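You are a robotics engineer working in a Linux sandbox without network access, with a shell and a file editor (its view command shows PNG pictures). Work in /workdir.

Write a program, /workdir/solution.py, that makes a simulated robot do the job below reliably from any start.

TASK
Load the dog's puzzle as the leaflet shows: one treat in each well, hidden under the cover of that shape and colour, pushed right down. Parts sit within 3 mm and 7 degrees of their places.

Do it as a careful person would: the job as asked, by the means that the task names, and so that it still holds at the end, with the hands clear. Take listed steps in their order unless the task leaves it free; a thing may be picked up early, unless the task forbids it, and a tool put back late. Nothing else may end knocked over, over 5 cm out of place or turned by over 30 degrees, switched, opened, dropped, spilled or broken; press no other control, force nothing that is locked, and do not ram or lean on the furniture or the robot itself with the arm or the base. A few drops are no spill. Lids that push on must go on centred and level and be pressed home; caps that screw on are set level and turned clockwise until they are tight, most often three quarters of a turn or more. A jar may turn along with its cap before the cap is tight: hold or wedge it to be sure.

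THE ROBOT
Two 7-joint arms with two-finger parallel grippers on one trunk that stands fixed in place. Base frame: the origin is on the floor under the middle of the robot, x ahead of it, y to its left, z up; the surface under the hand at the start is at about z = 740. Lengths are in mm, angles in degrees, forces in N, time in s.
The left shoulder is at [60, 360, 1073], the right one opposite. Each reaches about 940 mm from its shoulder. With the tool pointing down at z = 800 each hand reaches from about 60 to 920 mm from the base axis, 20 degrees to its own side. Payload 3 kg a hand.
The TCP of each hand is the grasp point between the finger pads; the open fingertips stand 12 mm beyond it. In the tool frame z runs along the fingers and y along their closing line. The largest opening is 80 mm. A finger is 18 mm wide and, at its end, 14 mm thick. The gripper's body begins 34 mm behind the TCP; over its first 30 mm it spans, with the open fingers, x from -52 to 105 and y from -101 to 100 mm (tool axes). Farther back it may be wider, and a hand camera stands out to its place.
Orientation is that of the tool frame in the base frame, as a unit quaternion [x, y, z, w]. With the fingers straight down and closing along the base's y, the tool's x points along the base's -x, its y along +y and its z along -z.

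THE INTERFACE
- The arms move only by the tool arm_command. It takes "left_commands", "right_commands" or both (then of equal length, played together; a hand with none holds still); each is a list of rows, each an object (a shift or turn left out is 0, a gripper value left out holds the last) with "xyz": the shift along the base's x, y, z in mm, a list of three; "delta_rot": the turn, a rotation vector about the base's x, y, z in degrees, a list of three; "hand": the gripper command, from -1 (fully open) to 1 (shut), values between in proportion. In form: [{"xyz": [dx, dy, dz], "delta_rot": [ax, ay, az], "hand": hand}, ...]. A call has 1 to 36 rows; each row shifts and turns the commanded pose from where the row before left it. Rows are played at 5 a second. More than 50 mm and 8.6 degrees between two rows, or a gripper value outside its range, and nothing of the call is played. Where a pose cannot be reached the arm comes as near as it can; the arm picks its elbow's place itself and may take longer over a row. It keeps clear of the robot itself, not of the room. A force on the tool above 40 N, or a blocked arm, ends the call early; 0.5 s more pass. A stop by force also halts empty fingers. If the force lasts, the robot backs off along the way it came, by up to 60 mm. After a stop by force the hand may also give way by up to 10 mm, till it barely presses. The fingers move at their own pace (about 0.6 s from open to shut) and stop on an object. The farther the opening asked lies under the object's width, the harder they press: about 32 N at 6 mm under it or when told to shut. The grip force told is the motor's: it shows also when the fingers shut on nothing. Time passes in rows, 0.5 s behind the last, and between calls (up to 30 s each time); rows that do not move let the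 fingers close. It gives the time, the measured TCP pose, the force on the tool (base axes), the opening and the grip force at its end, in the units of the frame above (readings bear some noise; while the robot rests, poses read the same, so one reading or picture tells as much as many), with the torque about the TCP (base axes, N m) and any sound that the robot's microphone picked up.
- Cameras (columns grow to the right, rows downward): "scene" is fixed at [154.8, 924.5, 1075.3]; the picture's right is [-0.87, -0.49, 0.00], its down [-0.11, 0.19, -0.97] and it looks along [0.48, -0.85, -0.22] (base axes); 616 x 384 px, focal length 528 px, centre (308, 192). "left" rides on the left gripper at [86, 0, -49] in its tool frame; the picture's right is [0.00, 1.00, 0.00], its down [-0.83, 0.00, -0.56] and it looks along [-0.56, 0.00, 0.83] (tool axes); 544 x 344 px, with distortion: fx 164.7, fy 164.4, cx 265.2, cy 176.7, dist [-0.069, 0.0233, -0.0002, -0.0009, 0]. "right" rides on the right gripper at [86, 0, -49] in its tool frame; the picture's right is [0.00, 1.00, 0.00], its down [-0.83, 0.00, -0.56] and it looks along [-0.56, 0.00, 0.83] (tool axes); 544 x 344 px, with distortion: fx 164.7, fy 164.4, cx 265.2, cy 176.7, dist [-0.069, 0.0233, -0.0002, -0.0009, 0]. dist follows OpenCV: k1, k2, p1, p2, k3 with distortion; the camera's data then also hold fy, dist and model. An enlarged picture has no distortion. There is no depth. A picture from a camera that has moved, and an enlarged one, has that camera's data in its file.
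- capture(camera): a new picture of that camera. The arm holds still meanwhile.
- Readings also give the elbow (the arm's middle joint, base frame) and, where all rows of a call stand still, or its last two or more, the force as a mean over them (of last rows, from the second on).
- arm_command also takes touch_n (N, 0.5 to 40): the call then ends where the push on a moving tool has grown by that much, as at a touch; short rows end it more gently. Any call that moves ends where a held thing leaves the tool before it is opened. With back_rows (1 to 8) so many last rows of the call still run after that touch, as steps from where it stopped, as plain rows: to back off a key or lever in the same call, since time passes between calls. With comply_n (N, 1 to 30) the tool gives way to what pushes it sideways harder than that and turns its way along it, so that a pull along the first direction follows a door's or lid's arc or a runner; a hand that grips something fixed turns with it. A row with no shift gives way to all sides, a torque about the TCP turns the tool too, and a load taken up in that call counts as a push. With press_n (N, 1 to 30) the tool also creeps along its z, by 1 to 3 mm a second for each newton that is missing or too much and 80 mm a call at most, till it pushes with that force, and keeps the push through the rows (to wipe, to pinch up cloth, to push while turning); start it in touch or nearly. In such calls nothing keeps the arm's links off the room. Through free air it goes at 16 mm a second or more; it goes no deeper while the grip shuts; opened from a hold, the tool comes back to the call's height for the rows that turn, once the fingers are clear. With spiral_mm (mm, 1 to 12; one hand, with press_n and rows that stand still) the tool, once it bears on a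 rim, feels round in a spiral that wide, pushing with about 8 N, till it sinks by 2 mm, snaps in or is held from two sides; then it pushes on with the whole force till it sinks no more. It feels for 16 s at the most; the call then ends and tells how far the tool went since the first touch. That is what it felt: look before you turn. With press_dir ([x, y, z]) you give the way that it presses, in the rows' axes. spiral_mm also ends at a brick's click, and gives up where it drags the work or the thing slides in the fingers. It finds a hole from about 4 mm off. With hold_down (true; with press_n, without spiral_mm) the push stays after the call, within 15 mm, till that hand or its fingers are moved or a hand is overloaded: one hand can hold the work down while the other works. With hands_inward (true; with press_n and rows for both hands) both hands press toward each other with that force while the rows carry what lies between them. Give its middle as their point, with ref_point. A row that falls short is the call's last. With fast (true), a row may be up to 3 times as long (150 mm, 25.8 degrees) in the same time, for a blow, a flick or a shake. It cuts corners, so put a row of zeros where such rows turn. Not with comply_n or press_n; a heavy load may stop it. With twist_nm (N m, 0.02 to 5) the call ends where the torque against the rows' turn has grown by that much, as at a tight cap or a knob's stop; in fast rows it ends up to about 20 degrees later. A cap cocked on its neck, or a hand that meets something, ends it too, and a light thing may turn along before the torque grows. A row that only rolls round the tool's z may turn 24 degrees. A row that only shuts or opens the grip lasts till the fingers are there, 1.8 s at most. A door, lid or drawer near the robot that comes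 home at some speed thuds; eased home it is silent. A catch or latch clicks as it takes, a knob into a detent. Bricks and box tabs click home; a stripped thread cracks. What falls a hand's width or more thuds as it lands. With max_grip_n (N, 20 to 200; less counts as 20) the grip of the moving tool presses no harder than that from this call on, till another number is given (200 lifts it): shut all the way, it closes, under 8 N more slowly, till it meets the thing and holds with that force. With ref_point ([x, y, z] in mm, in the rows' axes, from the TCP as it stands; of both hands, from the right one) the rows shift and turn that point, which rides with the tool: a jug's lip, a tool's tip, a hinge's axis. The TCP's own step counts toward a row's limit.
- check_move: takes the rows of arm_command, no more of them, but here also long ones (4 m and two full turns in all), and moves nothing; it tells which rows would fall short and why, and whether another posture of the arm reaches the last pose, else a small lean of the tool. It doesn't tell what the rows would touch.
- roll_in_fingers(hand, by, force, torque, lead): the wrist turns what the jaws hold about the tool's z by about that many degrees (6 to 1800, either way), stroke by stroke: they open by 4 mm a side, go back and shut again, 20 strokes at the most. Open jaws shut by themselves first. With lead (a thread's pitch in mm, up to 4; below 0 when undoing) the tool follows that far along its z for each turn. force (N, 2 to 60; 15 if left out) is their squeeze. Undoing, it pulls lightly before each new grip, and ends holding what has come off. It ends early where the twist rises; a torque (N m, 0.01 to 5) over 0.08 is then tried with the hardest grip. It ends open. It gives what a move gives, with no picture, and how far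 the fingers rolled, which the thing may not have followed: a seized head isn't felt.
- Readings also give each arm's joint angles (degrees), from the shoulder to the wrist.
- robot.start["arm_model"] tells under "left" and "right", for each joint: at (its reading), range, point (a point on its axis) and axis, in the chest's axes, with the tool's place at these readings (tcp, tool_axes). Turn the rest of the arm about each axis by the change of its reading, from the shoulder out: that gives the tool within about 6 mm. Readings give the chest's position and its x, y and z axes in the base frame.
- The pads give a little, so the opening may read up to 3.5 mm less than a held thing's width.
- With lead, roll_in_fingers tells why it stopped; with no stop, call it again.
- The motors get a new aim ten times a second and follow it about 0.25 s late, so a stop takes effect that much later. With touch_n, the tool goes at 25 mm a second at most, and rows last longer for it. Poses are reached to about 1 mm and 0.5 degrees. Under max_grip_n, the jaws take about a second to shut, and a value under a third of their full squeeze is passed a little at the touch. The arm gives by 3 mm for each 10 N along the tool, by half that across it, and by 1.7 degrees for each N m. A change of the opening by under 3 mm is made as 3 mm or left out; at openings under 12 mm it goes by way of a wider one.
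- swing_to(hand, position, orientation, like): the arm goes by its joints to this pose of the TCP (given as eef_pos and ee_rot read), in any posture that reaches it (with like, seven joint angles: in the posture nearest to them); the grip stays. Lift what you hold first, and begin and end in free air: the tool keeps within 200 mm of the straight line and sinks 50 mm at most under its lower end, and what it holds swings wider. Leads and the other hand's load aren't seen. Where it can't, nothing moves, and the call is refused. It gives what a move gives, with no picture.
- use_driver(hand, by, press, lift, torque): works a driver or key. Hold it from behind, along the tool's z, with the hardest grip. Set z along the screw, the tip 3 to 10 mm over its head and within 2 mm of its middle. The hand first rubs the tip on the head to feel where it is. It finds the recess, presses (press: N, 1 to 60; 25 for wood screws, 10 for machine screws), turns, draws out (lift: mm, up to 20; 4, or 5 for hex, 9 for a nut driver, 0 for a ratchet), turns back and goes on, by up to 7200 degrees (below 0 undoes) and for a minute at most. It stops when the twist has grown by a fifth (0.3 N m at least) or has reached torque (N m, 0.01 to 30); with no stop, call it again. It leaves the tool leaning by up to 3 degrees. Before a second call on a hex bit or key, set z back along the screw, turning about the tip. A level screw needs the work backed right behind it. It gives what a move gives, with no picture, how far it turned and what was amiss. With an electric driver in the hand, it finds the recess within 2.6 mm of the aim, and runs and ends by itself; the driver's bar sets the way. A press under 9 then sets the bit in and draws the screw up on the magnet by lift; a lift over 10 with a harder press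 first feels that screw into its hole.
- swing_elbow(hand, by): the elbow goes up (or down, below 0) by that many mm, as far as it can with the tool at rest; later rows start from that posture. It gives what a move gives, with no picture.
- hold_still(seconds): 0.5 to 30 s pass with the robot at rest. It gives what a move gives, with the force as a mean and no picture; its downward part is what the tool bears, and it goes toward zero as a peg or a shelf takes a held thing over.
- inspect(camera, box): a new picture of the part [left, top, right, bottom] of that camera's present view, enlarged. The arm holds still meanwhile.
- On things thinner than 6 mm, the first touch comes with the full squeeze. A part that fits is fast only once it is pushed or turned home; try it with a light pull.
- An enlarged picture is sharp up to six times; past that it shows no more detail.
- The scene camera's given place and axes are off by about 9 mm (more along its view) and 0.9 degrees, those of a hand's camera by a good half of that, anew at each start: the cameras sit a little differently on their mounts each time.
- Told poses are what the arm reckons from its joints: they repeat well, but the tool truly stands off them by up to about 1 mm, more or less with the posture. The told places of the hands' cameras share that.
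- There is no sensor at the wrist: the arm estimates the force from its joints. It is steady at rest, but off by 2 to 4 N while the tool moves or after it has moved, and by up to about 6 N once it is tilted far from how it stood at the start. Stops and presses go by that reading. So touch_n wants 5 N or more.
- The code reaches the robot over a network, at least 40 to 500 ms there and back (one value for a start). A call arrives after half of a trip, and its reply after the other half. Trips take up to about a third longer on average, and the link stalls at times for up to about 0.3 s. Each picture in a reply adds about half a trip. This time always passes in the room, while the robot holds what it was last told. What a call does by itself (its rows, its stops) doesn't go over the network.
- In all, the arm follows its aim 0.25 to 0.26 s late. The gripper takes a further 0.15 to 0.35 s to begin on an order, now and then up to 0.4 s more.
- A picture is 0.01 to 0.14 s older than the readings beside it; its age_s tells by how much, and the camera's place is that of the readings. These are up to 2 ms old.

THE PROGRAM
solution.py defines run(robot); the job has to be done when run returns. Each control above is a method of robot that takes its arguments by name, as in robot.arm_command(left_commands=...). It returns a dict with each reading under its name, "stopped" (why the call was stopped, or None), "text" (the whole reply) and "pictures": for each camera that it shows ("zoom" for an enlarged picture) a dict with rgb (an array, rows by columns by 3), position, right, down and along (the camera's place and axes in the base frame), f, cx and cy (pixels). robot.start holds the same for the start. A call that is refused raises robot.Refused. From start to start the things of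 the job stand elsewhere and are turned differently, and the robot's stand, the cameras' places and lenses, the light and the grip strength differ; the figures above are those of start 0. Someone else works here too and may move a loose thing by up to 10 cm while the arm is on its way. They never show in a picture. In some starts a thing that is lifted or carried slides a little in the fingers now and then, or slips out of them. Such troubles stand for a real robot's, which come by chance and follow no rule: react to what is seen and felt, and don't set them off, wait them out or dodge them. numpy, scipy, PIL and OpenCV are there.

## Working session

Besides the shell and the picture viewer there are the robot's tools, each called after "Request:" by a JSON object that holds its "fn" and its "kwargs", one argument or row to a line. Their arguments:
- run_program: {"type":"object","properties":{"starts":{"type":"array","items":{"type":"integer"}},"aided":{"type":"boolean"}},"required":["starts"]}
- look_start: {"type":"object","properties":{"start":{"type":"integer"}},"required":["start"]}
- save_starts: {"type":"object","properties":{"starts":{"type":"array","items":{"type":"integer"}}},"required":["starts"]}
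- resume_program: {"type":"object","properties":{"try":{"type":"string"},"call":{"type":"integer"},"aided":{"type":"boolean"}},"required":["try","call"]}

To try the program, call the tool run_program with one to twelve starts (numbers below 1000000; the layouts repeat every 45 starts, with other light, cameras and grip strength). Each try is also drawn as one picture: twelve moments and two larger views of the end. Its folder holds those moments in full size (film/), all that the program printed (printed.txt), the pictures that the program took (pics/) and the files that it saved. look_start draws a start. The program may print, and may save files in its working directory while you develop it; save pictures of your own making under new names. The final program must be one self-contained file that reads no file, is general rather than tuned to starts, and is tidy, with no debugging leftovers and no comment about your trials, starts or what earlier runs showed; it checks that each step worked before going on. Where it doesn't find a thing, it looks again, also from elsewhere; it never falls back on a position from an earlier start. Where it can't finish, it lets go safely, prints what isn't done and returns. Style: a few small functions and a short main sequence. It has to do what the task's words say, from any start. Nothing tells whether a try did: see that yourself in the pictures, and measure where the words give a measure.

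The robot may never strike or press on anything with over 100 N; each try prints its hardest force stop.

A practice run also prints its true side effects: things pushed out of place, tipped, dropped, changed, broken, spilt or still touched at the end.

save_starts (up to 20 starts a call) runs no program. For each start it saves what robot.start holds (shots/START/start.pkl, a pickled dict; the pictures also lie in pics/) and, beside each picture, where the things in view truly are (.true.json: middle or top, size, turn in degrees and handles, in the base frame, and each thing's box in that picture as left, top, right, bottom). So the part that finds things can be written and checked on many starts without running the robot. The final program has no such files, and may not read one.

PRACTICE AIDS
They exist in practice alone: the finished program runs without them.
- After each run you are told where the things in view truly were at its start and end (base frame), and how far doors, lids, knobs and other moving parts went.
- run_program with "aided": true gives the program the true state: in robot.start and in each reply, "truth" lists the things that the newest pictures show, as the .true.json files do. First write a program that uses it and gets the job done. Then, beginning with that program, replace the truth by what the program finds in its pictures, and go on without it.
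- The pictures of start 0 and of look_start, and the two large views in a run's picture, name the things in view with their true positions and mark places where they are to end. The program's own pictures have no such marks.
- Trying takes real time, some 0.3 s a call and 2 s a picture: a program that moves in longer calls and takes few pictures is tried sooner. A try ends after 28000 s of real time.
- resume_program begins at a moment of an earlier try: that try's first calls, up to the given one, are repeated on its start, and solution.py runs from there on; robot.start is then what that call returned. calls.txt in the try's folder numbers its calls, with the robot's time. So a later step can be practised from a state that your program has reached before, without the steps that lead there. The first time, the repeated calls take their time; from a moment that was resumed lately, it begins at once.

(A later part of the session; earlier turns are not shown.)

```bash
cd /workdir && ls -la . src dev && cat build.sh && wc -l src/*.py dev/*.py
```

```text
.:
total 88
drwxr-xr-x  9 agent agent  4096 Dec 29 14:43 .
drwxr-xr-x 22 root  root   4096 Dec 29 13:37 ..
drwxr-xr-x  2 agent agent  4096 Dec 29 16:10 __pycache__
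-rwxr-xr-x  1 agent agent   164 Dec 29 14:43 build.sh
drwxr-xr-x  2 agent agent  4096 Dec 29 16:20 dev
drwxr-xr-x  2 agent agent  4096 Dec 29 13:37 pics
drwxr-xr-x 42 agent agent  4096 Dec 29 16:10 runs
drwxr-xr-x 42 agent agent  4096 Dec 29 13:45 shots
-rw-r--r--  1 agent agent 47985 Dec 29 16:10 solution.py
drwxr-xr-x  2 agent agent  4096 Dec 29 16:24 src
drwxr-xr-x  3 agent agent  4096 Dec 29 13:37 start0

dev:
total 848
drwxr-xr-x 2 agent agent   4096 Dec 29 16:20 .
drwxr-xr-x 9 agent agent   4096 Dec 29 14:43 ..
-rw-r--r-- 1 agent agent   1815 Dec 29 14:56 bundle.py
-rw-r--r-- 1 agent agent   1234 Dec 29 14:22 c2.py
-rw-r--r-- 1 agent agent   8005 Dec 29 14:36 cal.pkl
-rw-r--r-- 1 agent agent    107 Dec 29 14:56 check.py
-rw-r--r-- 1 agent agent   2079 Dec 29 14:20 col.py
-rw-r--r-- 1 agent agent    297 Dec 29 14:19 data.py
-rw-r--r-- 1 agent agent   1928 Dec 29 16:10 drop_data.py
-rw-r--r-- 1 agent agent    589 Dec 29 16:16 drops.py
-rw-r--r-- 1 agent agent   3986 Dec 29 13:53 fit0.py
-rw-r--r-- 1 agent agent    987 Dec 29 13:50 geo.py
-rw-r--r-- 1 agent agent   3698 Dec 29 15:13 hooks.py
-rw-r--r-- 1 agent agent    539 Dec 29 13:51 layouts.py
-rw-r--r-- 1 agent agent   2381 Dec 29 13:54 lib0.py
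-rw-r--r-- 1 agent agent 712914 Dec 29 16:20 m.png
-rw-r--r-- 1 agent agent    763 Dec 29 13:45 mont.py
-rw-r--r-- 1 agent agent   2056 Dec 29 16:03 rl.py
-rw-r--r-- 1 agent agent    898 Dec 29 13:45 summ.py
-rw-r--r-- 1 agent agent    376 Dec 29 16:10 t10.py
-rw-r--r-- 1 agent agent    487 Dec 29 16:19 t11.py
-rw-r--r-- 1 agent agent    876 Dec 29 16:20 t12.py
-rw-r--r-- 1 agent agent   1031 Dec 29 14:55 t2.py
-rw-r--r-- 1 agent agent    703 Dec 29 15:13 t3.py
-rw-r--r-- 1 agent agent    971 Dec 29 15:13 t4.py
-rw-r--r-- 1 agent agent    884 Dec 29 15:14 t5.py
-rw-r--r-- 1 agent agent   1037 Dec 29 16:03 t6.py
-rw-r--r-- 1 agent agent    302 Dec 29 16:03 t7.py
-rw-r--r-- 1 agent agent   2043 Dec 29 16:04 t8.py
-rw-r--r-- 1 agent agent   1133 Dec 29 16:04 t9.py
-rw-r--r-- 1 agent agent   1061 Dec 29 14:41 t_none.py
-rw-r--r-- 1 agent agent   2194 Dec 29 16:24 t_plan.py
-rw-r--r-- 1 agent agent    930 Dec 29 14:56 t_rim.py
-rw-r--r-- 1 agent agent   1440 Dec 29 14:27 t_see.py
-rw-r--r-- 1 agent agent    717 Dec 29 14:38 t_spot.py
-rw-r--r-- 1 agent agent    777 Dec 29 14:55 t_treat.py
-rw-r--r-- 1 agent agent    416 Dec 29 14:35 v1.py

src:
total 64
drwxr-xr-x 2 agent agent  4096 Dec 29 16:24 .
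drwxr-xr-x 9 agent agent  4096 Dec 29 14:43 ..
-rw-r--r-- 1 agent agent 19257 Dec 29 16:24 a_see.py
-rw-r--r-- 1 agent agent  5303 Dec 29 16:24 b_arm.py
-rw-r--r-- 1 agent agent 10201 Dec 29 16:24 c_plan.py
-rw-r--r-- 1 agent agent 14861 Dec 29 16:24 d_job.py
#!/bin/bash
cd /workdir
cat src/[a-z]_*.py > solution.py
[ "$1" = final ] || cat dev/hooks.py >> solution.py
python3 -m py_compile solution.py && wc -l solution.py
  416 src/a_see.py
  124 src/b_arm.py
  220 src/c_plan.py
  344 src/d_job.py
   30 dev/bundle.py
   22 dev/c2.py
    1 dev/check.py
   36 dev/col.py
    7 dev/data.py
   33 dev/drop_data.py
   13 dev/drops.py
   70 dev/fit0.py
   19 dev/geo.py
   71 dev/hooks.py
   10 dev/layouts.py
   37 dev/lib0.py
   13 dev/mont.py
   28 dev/rl.py
   17 dev/summ.py
    7 dev/t10.py
    9 dev/t11.py
   11 dev/t12.py
   17 dev/t2.py
   16 dev/t3.py
   12 dev/t4.py
   18 dev/t5.py
   16 dev/t6.py
    6 dev/t7.py
   33 dev/t8.py
   16 dev/t9.py
   12 dev/t_none.py
   37 dev/t_plan.py
   12 dev/t_rim.py
   27 dev/t_see.py
   11 dev/t_spot.py
   11 dev/t_treat.py
    9 dev/v1.py
 1791 total
```

```bash
cd /workdir && cat src/a_see.py
```

```text
"""Loads the dog's puzzle: a treat into each well, then each cover onto its well, in the leaflet's order.

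Every part has a known shape, so it is measured by fitting its silhouette to the hand cameras' pictures.
Lengths are in mm, angles in degrees, poses are 4 x 4 matrices. An "aim" is a tool pose as
[x, y, z, yaw, lean], where lean tips the fingers about their closing line, away from the camera.
"""
from collections import Counter, namedtuple
from contextlib import suppress
from functools import lru_cache
from itertools import islice, product

import cv2
import numpy as np
from scipy.ndimage import map_coordinates
from scipy.spatial.transform import Rotation

TABLE, TRAY, BOARD, RIM = 740.0, 744.0, 770.0, 779.0
WELLS = {"red": (-95, 41), "blue": (0, 41), "yellow": (95, 41), "purple": (52, -40.5), "green": (-52, -41)}
RIM_WIDTH = 6.25
LEAFLET_WIDTH, LEAFLET_HEIGHT, LEAFLET_SLANT = 420, 265, 0.55
STEPS = [("treat", well) for well in WELLS] + [(well, well) for well in WELLS]

CARRY, HOVER, LOOKOUT = 830.0, 860.0, 1050.0
REACH, OPENING, GRIP_HEIGHT, SQUEEZE = 717, 20, 11, 20
TRIES = 10
STILL = {"xyz": [0, 0, 0]}


# ---------------------------------------------------------------- geometry

def nudge(v):
    """The pose of a shift v[:3] and a rotation vector v[3:]."""
    pose = np.eye(4)
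    pose[:3, :3], pose[:3, 3] = cv2.Rodrigues(np.radians(np.asarray(v[3:], float)))[0], v[:3]
    return pose


def upright(x, y, z, yaw=0.0):
    return nudge([x, y, z, 0, 0, yaw])


def pitched(angle):
    return nudge([0, 0, 0, 0, angle, 0])


def tool_pose(aim):
    return upright(*aim[:4]) @ pitched(180 - aim[4])


def moved(pose, points):
    return np.asarray(points, float) @ pose[:3, :3].T + pose[:3, 3]


def wrap(angle, period=360):
    return (angle + period / 2) % period - period / 2


def yaw_of(pose):
    return np.degrees(np.arctan2(pose[1, 0], pose[0, 0]))


def tilt_of(pose):
    return np.degrees(np.arccos(np.clip(pose[2, 2], -1, 1)))


def apart(a, b):
    return np.linalg.norm(a[:2, 3] - b[:2, 3])


def heading(angle):
    return np.array([np.cos(np.radians(angle)), np.sin(np.radians(angle))])


def circle(radius, angles):
    return radius * heading(angles).T


def block(xs, ys, zs, step=1000):
    """Points through a box, its corners included."""
    axes = [np.linspace(a, b, int(np.ceil(abs(b - a) / step)) + 1) for a, b in (xs, ys, zs)]
    return np.array(list(product(*axes)), float)


def prism(core, layers):
    """Points round a convex polygon, grown by a radius at each (height, radius) of layers."""
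    normals = circle(1, np.arange(2.5, 360, 5))
    corners = core[np.argmax(normals @ core.T, axis=1)]
    return np.vstack([np.c_[corners + radius * normals, np.full(len(normals), z)] for z, radius in layers])


# ---------------------------------------------------------------- the kit

# solid, lip, rim: points round the part, along the middle of its wall, and round its well; half: half its height;
# colour: the two ends and the half width of its streak in the log-chroma plane; period: the turn that maps the
# shape onto itself; turns: tool yaws, from the part's own, that put the pads on two opposite sides.
Kind = namedtuple("Kind", "label solid lip rim half colour period turns")


def cover(label, core, radius, colour, period, turn):
    core = np.array(core, float)
    shoulder = [(15.8 + z, radius - 3.25 + r) for r, z in circle(3.1, range(0, 91, 30))]
    solid = prism(core, [(-19, radius - 1.5), (-17.85, radius - 0.35)] + shoulder)
    lip = prism(core, [(19, radius - 1.9)])
    rim = prism(core, [(-0.7, radius + RIM_WIDTH), (RIM - BOARD, radius + RIM_WIDTH)])
    return Kind(f"{label} cover", solid, lip, rim, 19, colour, period, range(0, 360, turn))


SQUARE = np.array([[1, 1], [-1, 1], [-1, -1], [1, -1]], float)
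ARCH = np.r_[circle(17, np.arange(0, 181, 5)) + [0, 2], [[-17, -19], [17, -19]]]
CUBE = prism(6.22 * SQUARE, [(side * (6.2 + z), r) for r, z in circle(2.7, range(0, 91, 30)) for side in (1, -1)])
SLAB = block((-150, 150), (-95, 95), (0, 0))
KINDS = {
    "red": cover("red", [[0, 0]], 21.5, (1.1 - 0.1j, 2.4 - 0.4j, 0.5), 30, 30),
    "blue": cover("blue", 17 * SQUARE, 3, (-0.48 + 0.48j, -1.3 + 0.9j, 0.38), 90, 90),
    "yellow": cover("yellow", circle(20.8, range(0, 360, 60)), 3, (0.12 - 0.68j, 0.25 - 2.2j, 0.2), 60, 60),
    "purple": cover("purple", ARCH, 3, (0.32 + 0.54j, 0.7 + 1.4j, 0.33), 360, 90),
    "green": cover("green", [[8, 0], [-8, 0]], 19.5, (-0.45 - 0.5j, -1.2 - 1j, 0.39), 180, 90),
    "treat": Kind("treat", CUBE, None, None, 9, (0.32 - 0.03j, 0.65 - 0.44j, 0.135), 90, range(0, 360, 90)),
}


def finger_blocks(gap, step=1000):
    """Tip and root of both fingers, in the tool frame."""
    return [block((-10, 10), (side * (gap / 2 + inner), side * (gap / 2 + outer)), zs, step)
            for side in (1, -1) for inner, outer, zs in ((0, 14.5, (-7, 12)), (2, 26, (-36, -12)))]


# ---------------------------------------------------------------- seeing

class Picture:
    """A hand camera's picture, with the camera's and the tool's pose when it was taken."""

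    def __init__(self, shot, correction, tool, gap, cast):
        self.shot, self.tool, self.gap, self.cast = shot, tool, gap, cast
        self.rgb = shot["rgb"].astype(np.float32)
        self.told = camera_pose(shot)
        self.correct(correction)
        self.chroma = log_chroma(cv2.GaussianBlur(self.rgb, (0, 0), 0.7)) - cast
        self.share = lru_cache(None)(self.share)

    def correct(self, correction):
        self.from_base = np.linalg.inv(self.told @ correction)

    def eye(self, pose):
        """The camera's place in the frame of that pose."""
        return np.linalg.inv(self.from_base @ pose)[:3, 3]

    def pixels(self, points):
        return lens(self.shot, moved(self.from_base, points))

    def share(self, name):
        """How much each pixel has the colour of that kind, from 0 to 1."""
        pale, deep, width = KINDS[name].colour
        nearest = pale + (deep - pale) * np.clip(((self.chroma - pale) / (deep - pale)).real, 0, 1)
        return np.clip(2.5 - 2 * np.abs(self.chroma - nearest) / width, 0, 1)

    def clear(self, solids=()):
        """1 where neither the hand nor one of these convex solids is in the way."""
        mask = np.ones(self.rgb.shape[:2], np.uint8)
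        hand = finger_blocks(self.gap) + [block((-20, 20), (-100, 100), (-46, -32), 20)]
        for points in [moved(self.tool, part) for part in hand] + list(solids):
            corners = np.clip(self.pixels(points), -5000, 5000).astype(np.int32)
            cv2.fillConvexPoly(mask, cv2.convexHull(corners), 0)
        return cv2.erode(mask, np.ones((7, 7), np.uint8))

    def spread(self, image, points):
        """The image's values where a grid of points is seen; nan where it isn't."""
        pixels = (self.pixels(points) - 0.5).astype(np.float32)
        image = np.where(self.clear(), image, np.nan).astype(np.float32)
        return cv2.remap(image, pixels, None, cv2.INTER_LINEAR, borderValue=np.nan)


def camera_pose(shot):
    pose = np.eye(4)
    pose[:3] = np.column_stack([shot[key] for key in ("right", "down", "along", "position")])
    return pose


def lens(shot, points):
    """Pixels of points given in the camera's frame."""
    depth = np.maximum(points[..., 2], 1)
    x, y = points[..., 0] / depth, points[..., 1] / depth
    k1, k2, p1, p2, _ = shot.get("dist", (0, 0, 0, 0, 0))
    r2 = x * x + y * y
    gain = 1 + k1 * r2 + k2 * r2 * r2
    x, y = x * gain + 2 * p1 * x * y + p2 * (r2 + 2 * x * x), y * gain + p1 * (r2 + 2 * y * y) + 2 * p2 * x * y
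    return np.stack([shot["cx"] + shot["f"] * x, shot["cy"] + shot.get("fy", shot["f"]) * y], axis=-1)


def log_chroma(rgb):
    red, green, blue = np.moveaxis(np.log(rgb + 8.0), -1, 0)
    return red - green + 1j * (blue - green)


def sample(image, pixels):
    return map_coordinates(image, [pixels[..., 1] - 0.5, pixels[..., 0] - 0.5], order=1)


class Outline:
    """The edges of a colour that lie within reach of a convex solid's silhouette in one picture."""
    SAMPLES = 80

    def __init__(self, picture, share, clear, points, reach):
        self.shot = picture.shot
        self.scale = max(points[:, 2].mean(), 20) / self.shot["f"]
        pixels = lens(self.shot, points)
        hull = cv2.convexHull(pixels.astype(np.float32), returnPoints=False)[:, 0]
        sides = pixels[np.roll(hull, -1)] - pixels[hull]
        lengths = np.linalg.norm(sides, axis=1)
        ends = np.cumsum(lengths)
        along = (np.arange(self.SAMPLES) + 0.5) / self.SAMPLES * ends[-1]
        i = np.searchsorted(ends, along)
        self.a, self.b, self.t = hull[i], np.roll(hull, -1)[i], (1 - (ends[i] - along) / lengths[i])[:, None]
        self.normals = np.c_[sides[i, 1], -sides[i, 0]] / lengths[i, None]
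        spots = self.spots(points)
        self.visible = sample(clear, spots) > 0

        offsets = np.arange(-(span := int(min(reach / self.scale, 60)) + 5), span + 0.1, 0.5)
        rays = spots[:, None] + offsets[:, None] * self.normals[:, None]
        inside = np.where(sample(clear, rays) > 0, sample(share, rays), np.nan)
        means = np.mean([inside[:, k:k + len(offsets) - 5] for k in range(6)], axis=0)
        steps = np.nan_to_num(means[:, :-7] - means[:, 7:])
        best = np.argmax(steps - 0.25 * np.abs(offsets[6:-6]) / span, axis=1)
        self.found = self.visible & (steps[np.arange(self.SAMPLES), best] > 0.4)
        self.edges, contrast = self.sharpen(picture.rgb, spots + offsets[best + 6, None] * self.normals)
        self.trust = (contrast ** 2 / (contrast ** 2 + 15 ** 2))[self.found]

    def sharpen(self, rgb, edges):
        """Moves each edge to where its two sides' colours are mixed half and half, and tells their contrast."""
        rays = edges[:, None] + np.linspace(-3, 3, 13)[:, None] * self.normals[:, None]
        colours = np.stack([sample(rgb[..., c], rays) for c in range(3)], axis=-1)
        inner, outer = colours[:, :2].mean(axis=1, keepdims=True), colours[:, -2:].mean(axis=1, keepdims=True)
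        contrast = np.linalg.norm(inner - outer, axis=-1)
        mix = np.clip(((colours - outer) * (inner - outer)).sum(-1) / (contrast ** 2 + 1), 0, 1)
        return edges + 6.5 * (mix.mean(axis=1, keepdims=True) - 0.5) * self.normals, contrast[:, 0]

    def spots(self, points):
        return lens(self.shot, points[self.a]) * (1 - self.t) + lens(self.shot, points[self.b]) * self.t

    def misses(self, points):
        return (((self.spots(points) - self.edges) * self.normals).sum(axis=1) * self.scale)[self.found]


def solve(views, scene, sigma, reaches):
    """Fits the silhouettes scene(x), one for each (picture, colour, solids in the way) of views.

    Returns x, and for each view the share of its visible outline that matches and the share that is visible.
    """
    x, sigma = np.zeros(len(sigma)), np.array(sigma, float)
    masks = [(picture, picture.share(name), picture.clear(solids)) for picture, name, solids in views]
    for reach in reaches:
        outlines = [Outline(*mask, points, reach) for mask, points in zip(masks, scene(x))]

        def misses(x):
            return np.concatenate([outline.misses(points) for outline, points in zip(outlines, scene(x))])

        slopes = np.column_stack([(misses(x + 0.01 * unit) - misses(x)) / 0.01 for unit in np.eye(len(x))])
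        trust = np.concatenate([outline.trust for outline in outlines])
        for _ in range(3):
            errors = misses(x)
            weighted = slopes.T * trust / (1 + (4 * errors / reach) ** 2)
            x = x - np.linalg.solve(weighted @ slopes + np.diag(sigma ** -2), weighted @ errors + x / sigma ** 2)
    matches = [np.sum(np.abs(o.misses(points)) < max(0.8, 1.2 * o.scale)) / max(o.visible.sum(), 12)
               for o, points in zip(outlines, scene(x))]
    return x, np.array(matches), np.array([o.visible.mean() for o in outlines])


def fit(pictures, solids, pose, sigma, reaches, axes=np.eye(4), in_the_way=()):
    """Refines the pose of rigidly joined (colour, points) solids. Returns it with the share that matches."""
    frame = axes.copy()
    frame[:3, 3] = pose[:3, 3]
    local = np.linalg.inv(frame) @ pose
    pairs = list(product(pictures, solids))

    def scene(x):
        return [moved(picture.from_base @ frame @ nudge(x) @ local, points) for picture, (_, points) in pairs]

    x, matches, visible = solve([(picture, name, in_the_way) for picture, (name, _) in pairs], scene, sigma, reaches)
    return frame @ nudge(x) @ local, (matches @ visible) / max(visible.sum(), 0.3)


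def rims():
    return [(name, KINDS[name].rim + [*spot, 0]) for name, spot in WELLS.items()]


def calibrate(pictures, board):
    """Finds the error of a camera's mount from pictures of the board taken at different tool yaws."""
    pairs = list(product(pictures, rims()))

    def scene(x):
        mount, pose = np.linalg.inv(nudge(x[:6])), board @ upright(x[6], x[7], 0, x[8])
        return [moved(mount @ np.linalg.inv(picture.told) @ pose, points) for picture, (_, points) in pairs]

    views = [(picture, name, ()) for picture, (name, _) in pairs]
    x, matches, visible = solve(views, scene, [5, 5, 5, 0.5, 0.5, 0.3, 20, 20, 10], [20, 14, 8, 4, 3, 3])
    return nudge(x[:6]), board @ upright(x[6], x[7], 0, x[8]), (matches @ visible) / max(visible.sum(), 1)


# ---------------------------------------------------------------- searching the table

CELL, CORNER = 3.0, np.array([280.0, -720.0])
GRID = CORNER + CELL * np.stack(np.mgrid[:280, :490], axis=-1)


def level(z):
    return np.dstack([GRID, np.broadcast_to(z, GRID.shape[:2])])


def cells(points):
    return np.round((points[..., :2] - CORNER) / CELL).astype(int)


def shifted(image, offset):
    """The map whose every cell holds what lies that far from it."""
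    return np.roll(image, -np.round(np.asarray(offset) / CELL).astype(int), axis=(0, 1))


def disc_mean(image, outer, inner=0):
    radii = CELL * np.hypot(*np.mgrid[-18:19, -18:19])
    kernel = ((radii <= outer) & (radii >= inner)).astype(np.float32)
    return cv2.filter2D(np.nan_to_num(image).astype(np.float32), -1, kernel / kernel.sum())


def seen_mean(maps):
    return np.nansum(maps, axis=0) / np.maximum(np.isfinite(maps).sum(axis=0), 1)


def peaks(scores, least, spacing):
    """Yields the cells of a map's highest peaks."""
    scores = scores.copy()
    while scores.max() > least:
        cell = np.unravel_index(scores.argmax(), scores.shape)
        yield cell
        scores[np.linalg.norm(GRID - GRID[cell], axis=-1) < spacing] = -1


def spot_board(pictures):
    """The rough pose at which all five wells show their colours, or None."""
    maps = {name: disc_mean(seen_mean([p.spread(p.share(name), level(RIM - 3)) for p in pictures]), 26, 14)
            for name in WELLS}
    yaws = np.arange(0, 360, 3)
    scores = np.array([sum(shifted(maps[name], moved(upright(0, 0, 0, yaw), [*spot, 0])[:2])
                           for name, spot in WELLS.items()) for yaw in yaws])
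    turn, *cell = np.unravel_index(scores.argmax(), scores.shape)
    return upright(*GRID[tuple(cell)], BOARD, yaws[turn]) if scores.max() > 3 else None


def spot_leaflets(pictures, board):
    """Poses of the lower edges of the leaflets that lean behind the board; they are brighter than the rest."""
    half = LEAFLET_WIDTH / 2
    pairs = [((4, y, 6), (-9, y, 0)) for y in np.linspace(-half + 10, half - 10, 15)]
    pairs += [((z * LEAFLET_SLANT, side * (half - 6), z), (z * LEAFLET_SLANT, side * (half + 9), z))
              for z in range(10, 160, 20) for side in (1, -1)]
    logs = [np.log(picture.rgb.mean(axis=2) + 8) for picture in pictures]
    maps = {z: np.array([p.spread(log, level(TABLE + z)) for p, log in zip(pictures, logs)])
            for z in {point[2] for pair in pairs for point in pair}}

    def brightness(point, yaw):
        return np.array([shifted(m, moved(upright(0, 0, 0, yaw), point)[:2]) for m in maps[point[2]]])

    yaws = np.arange(-24, 25, 2)
    scores = np.array([np.mean([seen_mean(np.clip((brightness(a, yaw) - brightness(b, yaw)) / 0.15, -1, 1))
                                for a, b in pairs], axis=0) for yaw in yaws])
    return [upright(*GRID[cell], TABLE, yaws[scores[(slice(None), *cell)].argmax()])
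            for cell in peaks(scores.max(axis=0) * (GRID[..., 0] > board[0, 3] + 90), 0.55, 350)]


def footprints(picture, name, ground):
    """Where a column of a part's height, standing on the ground map, shows that part's colour throughout."""
    share, half = picture.share(name), KINDS[name].half
    return np.min([picture.spread(share, level(ground + half * k)) for k in (0.3, 1, 1.7)], axis=0)


def spot_parts(picture, name, ground):
    """Scores each cell for holding the middle of a part of that kind."""
    prints, half = footprints(picture, name, ground), KINDS[name].half
    return disc_mean(prints, 0.8 * half) - 1.5 * disc_mean(prints, 2.6 * half, 1.9 * half)


def fit_standing(picture, name, pose):
    """The best pose of a part that stands near that one, whatever its yaw."""
    tries = [fit([picture], [(name, KINDS[name].solid)], pose @ upright(0, 0, 0, yaw), [10, 10, 0.3, 0.1, 0.1, 20],
                 [12, 8, 5, 3, 2, 1.5]) for yaw in range(0, KINDS[name].period, 30)]
    return max(tries, key=lambda found: found[1])


def fit_fallen(pictures, name, pose, in_the_way):
    """The best pose of a part that lies near that one, in any attitude."""
    def fits(starts, reaches):
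        return [fit(pictures, [(name, KINDS[name].solid)], start, [10, 10, 10, 20, 20, 20], reaches,
                    in_the_way=in_the_way) for start in starts]

    leans = [(0, 0), *product(range(0, 360, 60), [45]), *product(range(0, 180, 30), [90])]
    starts = [upright(*pose[:3, 3], yaw) @ pitched(lean) @ upright(0, 0, 0, spin)
              for yaw, lean in leans for spin in range(0, KINDS[name].period, 45)]
    rough = sorted(fits(starts, [20, 12, 7, 4]), key=lambda found: -found[1])
    pose, match = max(fits([start for start, _ in rough[:6]], [6, 4, 3, 2, 1.5]), key=lambda found: found[1])
    faces = [pose @ upright(0, 0, 0, yaw) @ pitched(lean) for yaw in (0, 90) for lean in (0, 90, 180, 270)]
    if name == "treat":
        return min(faces, key=tilt_of), match
    return max(fits(faces, [4, 3, 2, 1.5]), key=lambda found: found[1] + hollow_below(pictures, name, found[0]))


def hollow_below(pictures, name, pose):
    """How well the views bear out that a cover is open at its foot and not at its top: a cavity looks dark."""
    kind, votes = KINDS[name], []
    for picture in pictures:
        eye = picture.eye(pose)
        if abs(eye[2]) - kind.half > 0.15 * np.linalg.norm(eye):
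            edge = kind.lip * [1, 1, np.sign(eye[2])]
            within = np.vstack([edge * [scale, scale, 1] for scale in (0.2, 0.4, 0.6, 0.8)])
            logs = [np.log(sample(picture.rgb.max(axis=2), picture.pixels(moved(pose, spots))) + 8)
                    for spots in (edge, 0.8 * kind.solid, within)]
            dark = (np.percentile(logs[0], 60) + np.percentile(logs[1], 80)) / 2 - np.percentile(logs[2], 30) - 0.47
            votes.append(min(dark, 0.6) if eye[2] < 0 else -max(dark, 0) / 2)
    return sum(votes) / len(pictures)
```

```bash
cd /workdir && cat src/b_arm.py src/c_plan.py
```

```text
# ---------------------------------------------------------------- the arms

class Setback(Exception):
    """A step did not work, and the table has to be looked over again."""


def aim_of(tool):
    yaw = np.degrees(np.arctan2(-tool[0, 1], tool[1, 1]))
    fingers = upright(0, 0, 0, -yaw)[:3, :3] @ tool[:3, 2]
    return np.array([*tool[:3, 3], yaw, np.degrees(np.arctan2(fingers[0], -fingers[2]))])


def at_height(aim, z):
    return np.array([aim[0], aim[1], z, aim[3], aim[4]])


def steps(start, end, stride=45):
    count = max(np.linalg.norm(end[:3] - start[:3]) / stride, np.abs(end[3:] - start[3:]).sum() / 7, 1)
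    return list(np.linspace(start, end, int(np.ceil(count)) + 1)[1:])


class Arm:
    """One arm with its gripper and its camera."""

    def __init__(self, robot, name):
        self.robot, self.name, self.side = robot, name, 1 if name == "left" else -1
        self.reading = start = robot.start
        self.shoulder = start["chest position"] + np.array(start["arm_model"][name]["point"][0]) @ start["chest axes"]
        self.lens = start["pictures"][name]
        self.mount = np.linalg.inv(self.tool) @ camera_pose(self.lens)
        self.correction, self.cast = np.eye(4), None
        self.held = self.taken_from = None

    @property
    def tool(self):
        turn = Rotation.from_quat(self.reading[f"{self.name}_ee_rot"]).as_rotvec(degrees=True)
        return nudge([*self.reading[f"{self.name}_eef_pos"], *turn])

    @property
    def aim(self):
        return self.unwound(aim_of(self.tool))

    @property
    def gap(self):
        return self.reading[f"{self.name}_finger_gap"]

    def bearing(self, point):
        return np.degrees(np.arctan2(point[1] - self.shoulder[1], point[0] - self.shoulder[0]))

    def twist(self, aim):
        """How far the last joint stands from the middle of its range."""
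        return wrap(aim[3] - self.bearing(aim) + 45 * self.side)

    def unwound(self, aim):
        """The same aim, with its yaw counted so that turning to it stays within the last joint's range."""
        return np.array([*aim[:3], self.twist(aim) + self.bearing(aim) - 45 * self.side, aim[4]])

    def stretch(self, tool):
        """The wrist's distance from the shoulder; the wrist lies 207 behind the TCP and 88 to the side."""
        offset = tool[:3, 3] - self.shoulder
        along = offset @ tool[:3, 2]
        return np.hypot(along - 207, np.sqrt(offset @ offset - along ** 2) - 88)

    def command(self, rows, **options):
        gap = self.gap
        try:
            self.reading = self.robot.arm_command(**{f"{self.name}_commands": rows}, **options)
        except self.robot.Refused as refusal:
            raise Setback(f"a move of the {self.name} arm was refused: {refusal}") from None
        stopped = self.reading["stopped"]
        if self.held and (self.gap < gap / 2 or "left the tool" in (stopped or "")):
            label = KINDS[self.held.name].label
            self.set_gap(gap + 14)
            raise Setback(f"the {label} slipped out of the fingers")
        return stopped

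    def move(self, *aims, stride=45, **options):
        """Goes through these aims. Returns why it was stopped, or None."""
        stops = [self.aim] + [self.unwound(aim) for aim in aims]
        path = [tool_pose(aim) for a, b in zip(stops, stops[1:]) for aim in steps(a, b, stride)]
        for first in range(0, len(path), 34):
            poses = [self.tool] + path[first:first + 34]
            rows = [{"xyz": (b - a)[:3, 3].tolist(),
                     "delta_rot": Rotation.from_matrix(b[:3, :3] @ a[:3, :3].T).as_rotvec(degrees=True).tolist()}
                    for a, b in zip(poses, poses[1:])]
            if stopped := self.command(rows + [STILL] * 2, **options):
                return stopped
        return None

    def go(self, *aims, **options):
        if self.move(*aims, **options):
            raise Setback(f"the {self.name} arm was stopped on its way")

    def lift(self, z=HOVER):
        if self.aim[2] < z - 2:
            self.go(at_height(self.aim, z), stride=30)

    def press(self, force):
        self.command([STILL] * 6, press_n=force, press_dir=[0, 0, -1])

    def set_gap(self, gap):
        self.held = None
        if abs(gap - self.gap) > 3:
            self.command([{"hand": max(1 - gap / 40, -1)}])

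    def shut(self):
        self.command([{"hand": 1}] + [STILL] * 2, max_grip_n=SQUEEZE)

    def look(self, points=None):
        """A picture of the whole view, or one enlarged round these points."""
        if points is None:
            shot = self.robot.capture(camera=self.name)["pictures"][self.name]
        else:
            pixels = lens(self.lens, moved(np.linalg.inv(self.tool @ self.mount @ self.correction), points))
            size = np.array(self.lens["rgb"].shape[1::-1])
            low = np.clip(pixels.min(axis=0), 0, size - 24)
            box = np.r_[low, np.clip(pixels.max(axis=0), low + 24, size)].astype(int).tolist()
            shot = self.robot.inspect(camera=self.name, box=box)["pictures"]["zoom"]
        if self.cast is None:
            chroma = log_chroma(shot["rgb"][:200].astype(float))
            self.cast = np.median(chroma.real) + 1j * np.median(chroma.imag)
        return Picture(shot, self.correction, self.tool, self.gap, self.cast)


# ---------------------------------------------------------------- what is where

Part = namedtuple("Part", "name pose examined", defaults=[False])


def points_of(part):
    return moved(part.pose, KINDS[part.name].solid)


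def around(points, margin):
    low, high = points.min(axis=0) - [margin, margin, 0], points.max(axis=0) + [margin, margin, 0]
    return block(*zip(low, high))


def tops(solids):
    """A map of heights over convex solids."""
    heights = np.full(GRID.shape[:2], TABLE, np.float32)
    for points in sorted(solids, key=lambda points: points[:, 2].max()):
        cv2.fillConvexPoly(heights, cv2.convexHull(cells(points)[:, ::-1].astype(np.int32)), points[:, 2].max())
    return heights


def grown(heights, margin):
    size = 2 * round(margin / CELL) + 1
    return cv2.dilate(heights.astype(np.float32), cv2.getStructuringElement(cv2.MORPH_ELLIPSE, (size, size)))


class Scene:
    """The arms and all that is known of the table."""

    def __init__(self, robot):
        self.arms = [Arm(robot, "left"), Arm(robot, "right")]
        self.board, self.mapped, self.leaflets = None, False, []
        self.clutter = self.bare = np.zeros(GRID.shape[:2], bool)
        self.loose = []       # parts that have been found and are still to be loaded
        self.loaded = set()   # steps that are done
        self.handled = set()  # kinds of part that may no longer stand upright

    def to_do(self):
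        return [step for step in STEPS if step not in self.loaded]

    def missing(self, name):
        return sum(step[0] == name for step in self.to_do()) > sum(part.name == name for part in self.loose)

    def floor(self, well):
        return self.board @ upright(*WELLS[well], 0)

    def rim(self, well):
        return moved(self.floor(well), KINDS[well].rim)

    def seat(self, name, well):
        return self.floor(well) @ upright(0, 0, KINDS[name].half)

    def parts(self):
        return self.loose + [Part(name, self.seat(name, well)) for name, well in self.loaded]

    def heights(self, without=None):
        fixtures = [] if self.board is None else [moved(self.board, SLAB), *map(self.rim, WELLS)]
        heights = tops(fixtures + [points_of(part) for part in self.parts() if part is not without])
        for leaflet in self.leaflets:
            x, y, _ = np.moveaxis(moved(np.linalg.inv(leaflet), level(TABLE)), -1, 0)
            ramp = np.clip((x + 5) / LEAFLET_SLANT, 0, LEAFLET_HEIGHT) * (np.abs(y) < LEAFLET_WIDTH / 2 + 5)
            heights = np.maximum(heights, TABLE + ramp)
        return heights

    def free_spots(self, without):
        """Places on the bare table, well clear of everything, and near both arms."""
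        free = self.bare & (self.heights(without) <= TABLE) & np.all(np.abs(GRID - [570, 0]) < [230, 520], axis=-1)
        room = CELL * cv2.distanceTransform(free.astype(np.uint8), cv2.DIST_L2, 3)
        reach = np.max([np.linalg.norm(GRID - arm.shoulder[:2], axis=-1) for arm in self.arms], axis=0)
        scores = np.where(room > 45, 1000 + 4 * np.minimum(room, 85) - np.maximum(reach, 620), 0)
        return [GRID[cell] for cell in islice(peaks(scores, 0, 90), 6)]


# ---------------------------------------------------------------- choosing grips and paths

BODY = np.vstack([block((-20, 20), (-102, 102), (-110, -34), 14), block((-53, -30), (-14, 14), (-82, -46), 14),
                  block((30, 108), (-14, 14), (-95, -50), 14), block((-44, 44), (-44, 90), (-300, -110), 30)])

# A grip's turn and lean are the tool's, in the part's frame; its skew is a turn that the closing jaws take out of
# the part; its shift moves the pads toward the wrist. The TURNING ones can roll a part over by a quarter turn.
Grip = namedtuple("Grip", "turn lean skew shift")
Route = namedtuple("Route", "cost arm grip goal")
DIRECT = list(product((0, 10, -10), [0], [0]))
REACHING = list(product((0, 10, 20, 30, -15, -30, -40), (0, 20, -20), (0, 8)))
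TURNING = list(product((35, 60, 90, 120, 150, 180, -60, -90, -120, -145), [0], [4]))


@lru_cache
def hand_points(gap):
    return np.vstack(finger_blocks(gap, 8) + [BODY])


@lru_cache
def width(name, turn):
    return round(np.ptp(KINDS[name].solid[:, :2] @ heading(turn + 90)))


def headroom(points, heights):
    rows, columns = np.clip(cells(points), 0, np.array(heights.shape) - 1).T
    return (points[:, 2] - heights[rows, columns]).min()


def grip_pose(pose, grip):
    """The tool's pose on a part. Over the board, the fingertips stay above the wells' rims."""
    rise = GRIP_HEIGHT * np.sign(90 - abs(grip.lean))
    tool = pose @ upright(0, 0, 0, grip.turn) @ tool_pose([-np.sign(grip.lean) * grip.shift, 0, rise, 0, grip.lean])
    if pose[2, 3] > BOARD:
        tool[2, 3] = max(tool[2, 3], RIM + 14)
    return tool


def taking_aim(pose, grip):
    return aim_of(grip_pose(pose @ upright(0, 0, 0, grip.skew), grip))


class Planner:
    """Rates tool poses, and the ways of carrying one part."""

    def __init__(self, scene, part):
        self.arms, self.name = scene.arms, part.name
        heights = scene.heights(without=part)
        self.tight, self.roomy = grown(heights, 3), grown(np.maximum(heights, TABLE + 30 * scene.clutter), 15)
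        self.strain = lru_cache(None)(self.strain)

    def strain(self, arm, gap, *aim):
        """How awkward a tool pose is: infinite where it is out of reach or the hand would touch something."""
        tool, twist = tool_pose(aim), abs(arm.twist(aim))
        stretch, outward = arm.stretch(tool), tool[:2, 2] @ heading(arm.bearing(aim))
        if stretch > REACH or twist > 152 - abs(aim[4]) / 2 or outward > 0.66 or abs(aim[4]) > 70:
            return np.inf
        points = moved(tool, hand_points(gap))
        if headroom(points, self.tight) < 1:
            return np.inf
        cramped = headroom(points, self.roomy) < 1
        return (twist / 110) ** 4 + abs(aim[4]) / 8 + max(stretch - REACH + 30, 0) / 15 + 3 * cramped

    def effort(self, arm, grip, pose):
        """What it costs to hold the part at that pose, with the tool's yaw there. The jaws close on the level."""
        slant = abs(pose[2, :2] @ heading(grip.turn + 90))
        if slant > 0.55:
            return np.inf, 0
        aim = arm.unwound(aim_of(grip_pose(pose, grip)))
        return 6 * slant + self.strain(arm, width(self.name, grip.turn) + OPENING, *aim.round()), aim[3]

    def router(self, goals, styles):
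        """A function that tells the easiest route from a pose to one of these (pose, further cost) goals."""
        grips = [Grip(turn, *style) for turn, style in product(KINDS[self.name].turns, styles)]

        @lru_cache(None)
        def ends(arm, grip):
            rated = [(*self.effort(arm, grip, goal), goal, further) for goal, further in goals]
            return [(cost + further, yaw, goal) for cost, yaw, goal, further in rated if cost < np.inf]

        def easiest(pose):
            routes = []
            for arm, grip in product(self.arms, grips):
                cost, yaw = self.effort(arm, grip, pose @ upright(0, 0, 0, grip.skew))
                cost += width(self.name, grip.turn) / 5 + abs(grip.skew) / 7 + grip.shift / 6
                routes += [Route(cost + rest + abs(end_yaw - yaw) / 200 + apart(pose, goal) / 500, arm, grip, goal)
                           for rest, end_yaw, goal in (ends(arm, grip) if cost < np.inf else ())]
            return min(routes, key=lambda route: route.cost, default=None)

        return easiest


def alike(name, pose):
    return [pose @ upright(0, 0, 0, yaw) for yaw in range(0, 360, KINDS[name].period)]


def stands(scene, part, lying):
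    """Poses in which the part could be put down on the table, upright or on its side."""
    kind = KINDS[part.name]
    rests = [pitched(90) @ upright(0, 0, 0, -turn) for turn in kind.turns if turn < kind.period]
    return [upright(*spot, TABLE - moved(rest, kind.solid)[:, 2].min(), yaw) @ rest
            for spot in scene.free_spots(part) for rest in (rests if lying else [np.eye(4)])
            for yaw in range(0, 360 if lying else kind.period, 30)]


def plan(scene, part, seat):
    """A route to the seat; failing that, to a stand from which there is one; failing that, to one a step before."""
    planner, goals = Planner(scene, part), [(goal, 0) for goal in alike(part.name, seat)]
    for styles, lying in ((DIRECT, False), (REACHING + TURNING, True)):
        easiest = planner.router(goals, styles)
        if route := easiest(part.pose):
            return route
        goals = [(goal, route.cost) for stand in stands(scene, part, lying) if (route := easiest(stand))
                 for goal in alike(part.name, stand)]
    if route := planner.router(goals, TURNING)(part.pose):
        return route
    raise Setback(f"there is no way to grip the {KINDS[part.name].label}")


def travel(scene, arm, aim):
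    """Parks the other arm, then takes this one to the aim along the lowest path that clears everything."""
    for other in scene.arms:
        if other is not arm:
            park(other)
    heights = grown(np.maximum(scene.heights(), TABLE + 35 * scene.clutter), 6)
    body = np.vstack([hand_points(round(arm.gap)), block((-28, 28), (-28, 28), (0, 35 if arm.held else 0), 12)])
    start, end = arm.aim, arm.unwound(aim)
    lowest = max(start[2], CARRY) if arm.held else max(start[2], end[2], HOVER)
    for z, retreat in [*product((CARRY, 845, HOVER), (0, 80)), (930, 0), (930, 160), (1000, 80), (LOOKOUT, 0)]:
        ends = [at_height(stop, max(z, lowest)) for stop in (start, end)]
        turning = [stop - [retreat, 0, 0, 0, 0] for stop in ends] if retreat else []
        stops = [ends[0], *turning, ends[1]]
        path = [tool_pose(step) for a, b in zip(stops, stops[1:]) for step in steps(a, b, 15)]
        if all(headroom(moved(tool, body), heights) > 4 and arm.stretch(tool) < REACH + 3 for tool in path[:-1]):
            break
    if arm.held:
        arm.lift(stops[0][2])
    arm.go(*stops, end, stride=35 if arm.held else 45)


def park(arm):
    home = np.array([380, 520 * arm.side, LOOKOUT, 0, 0])
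    if np.linalg.norm(arm.aim - home) > 10:
        arm.go(at_height(arm.aim - [20, 0, 0, 0, 0], max(arm.aim[2], LOOKOUT - 60)), home)
```

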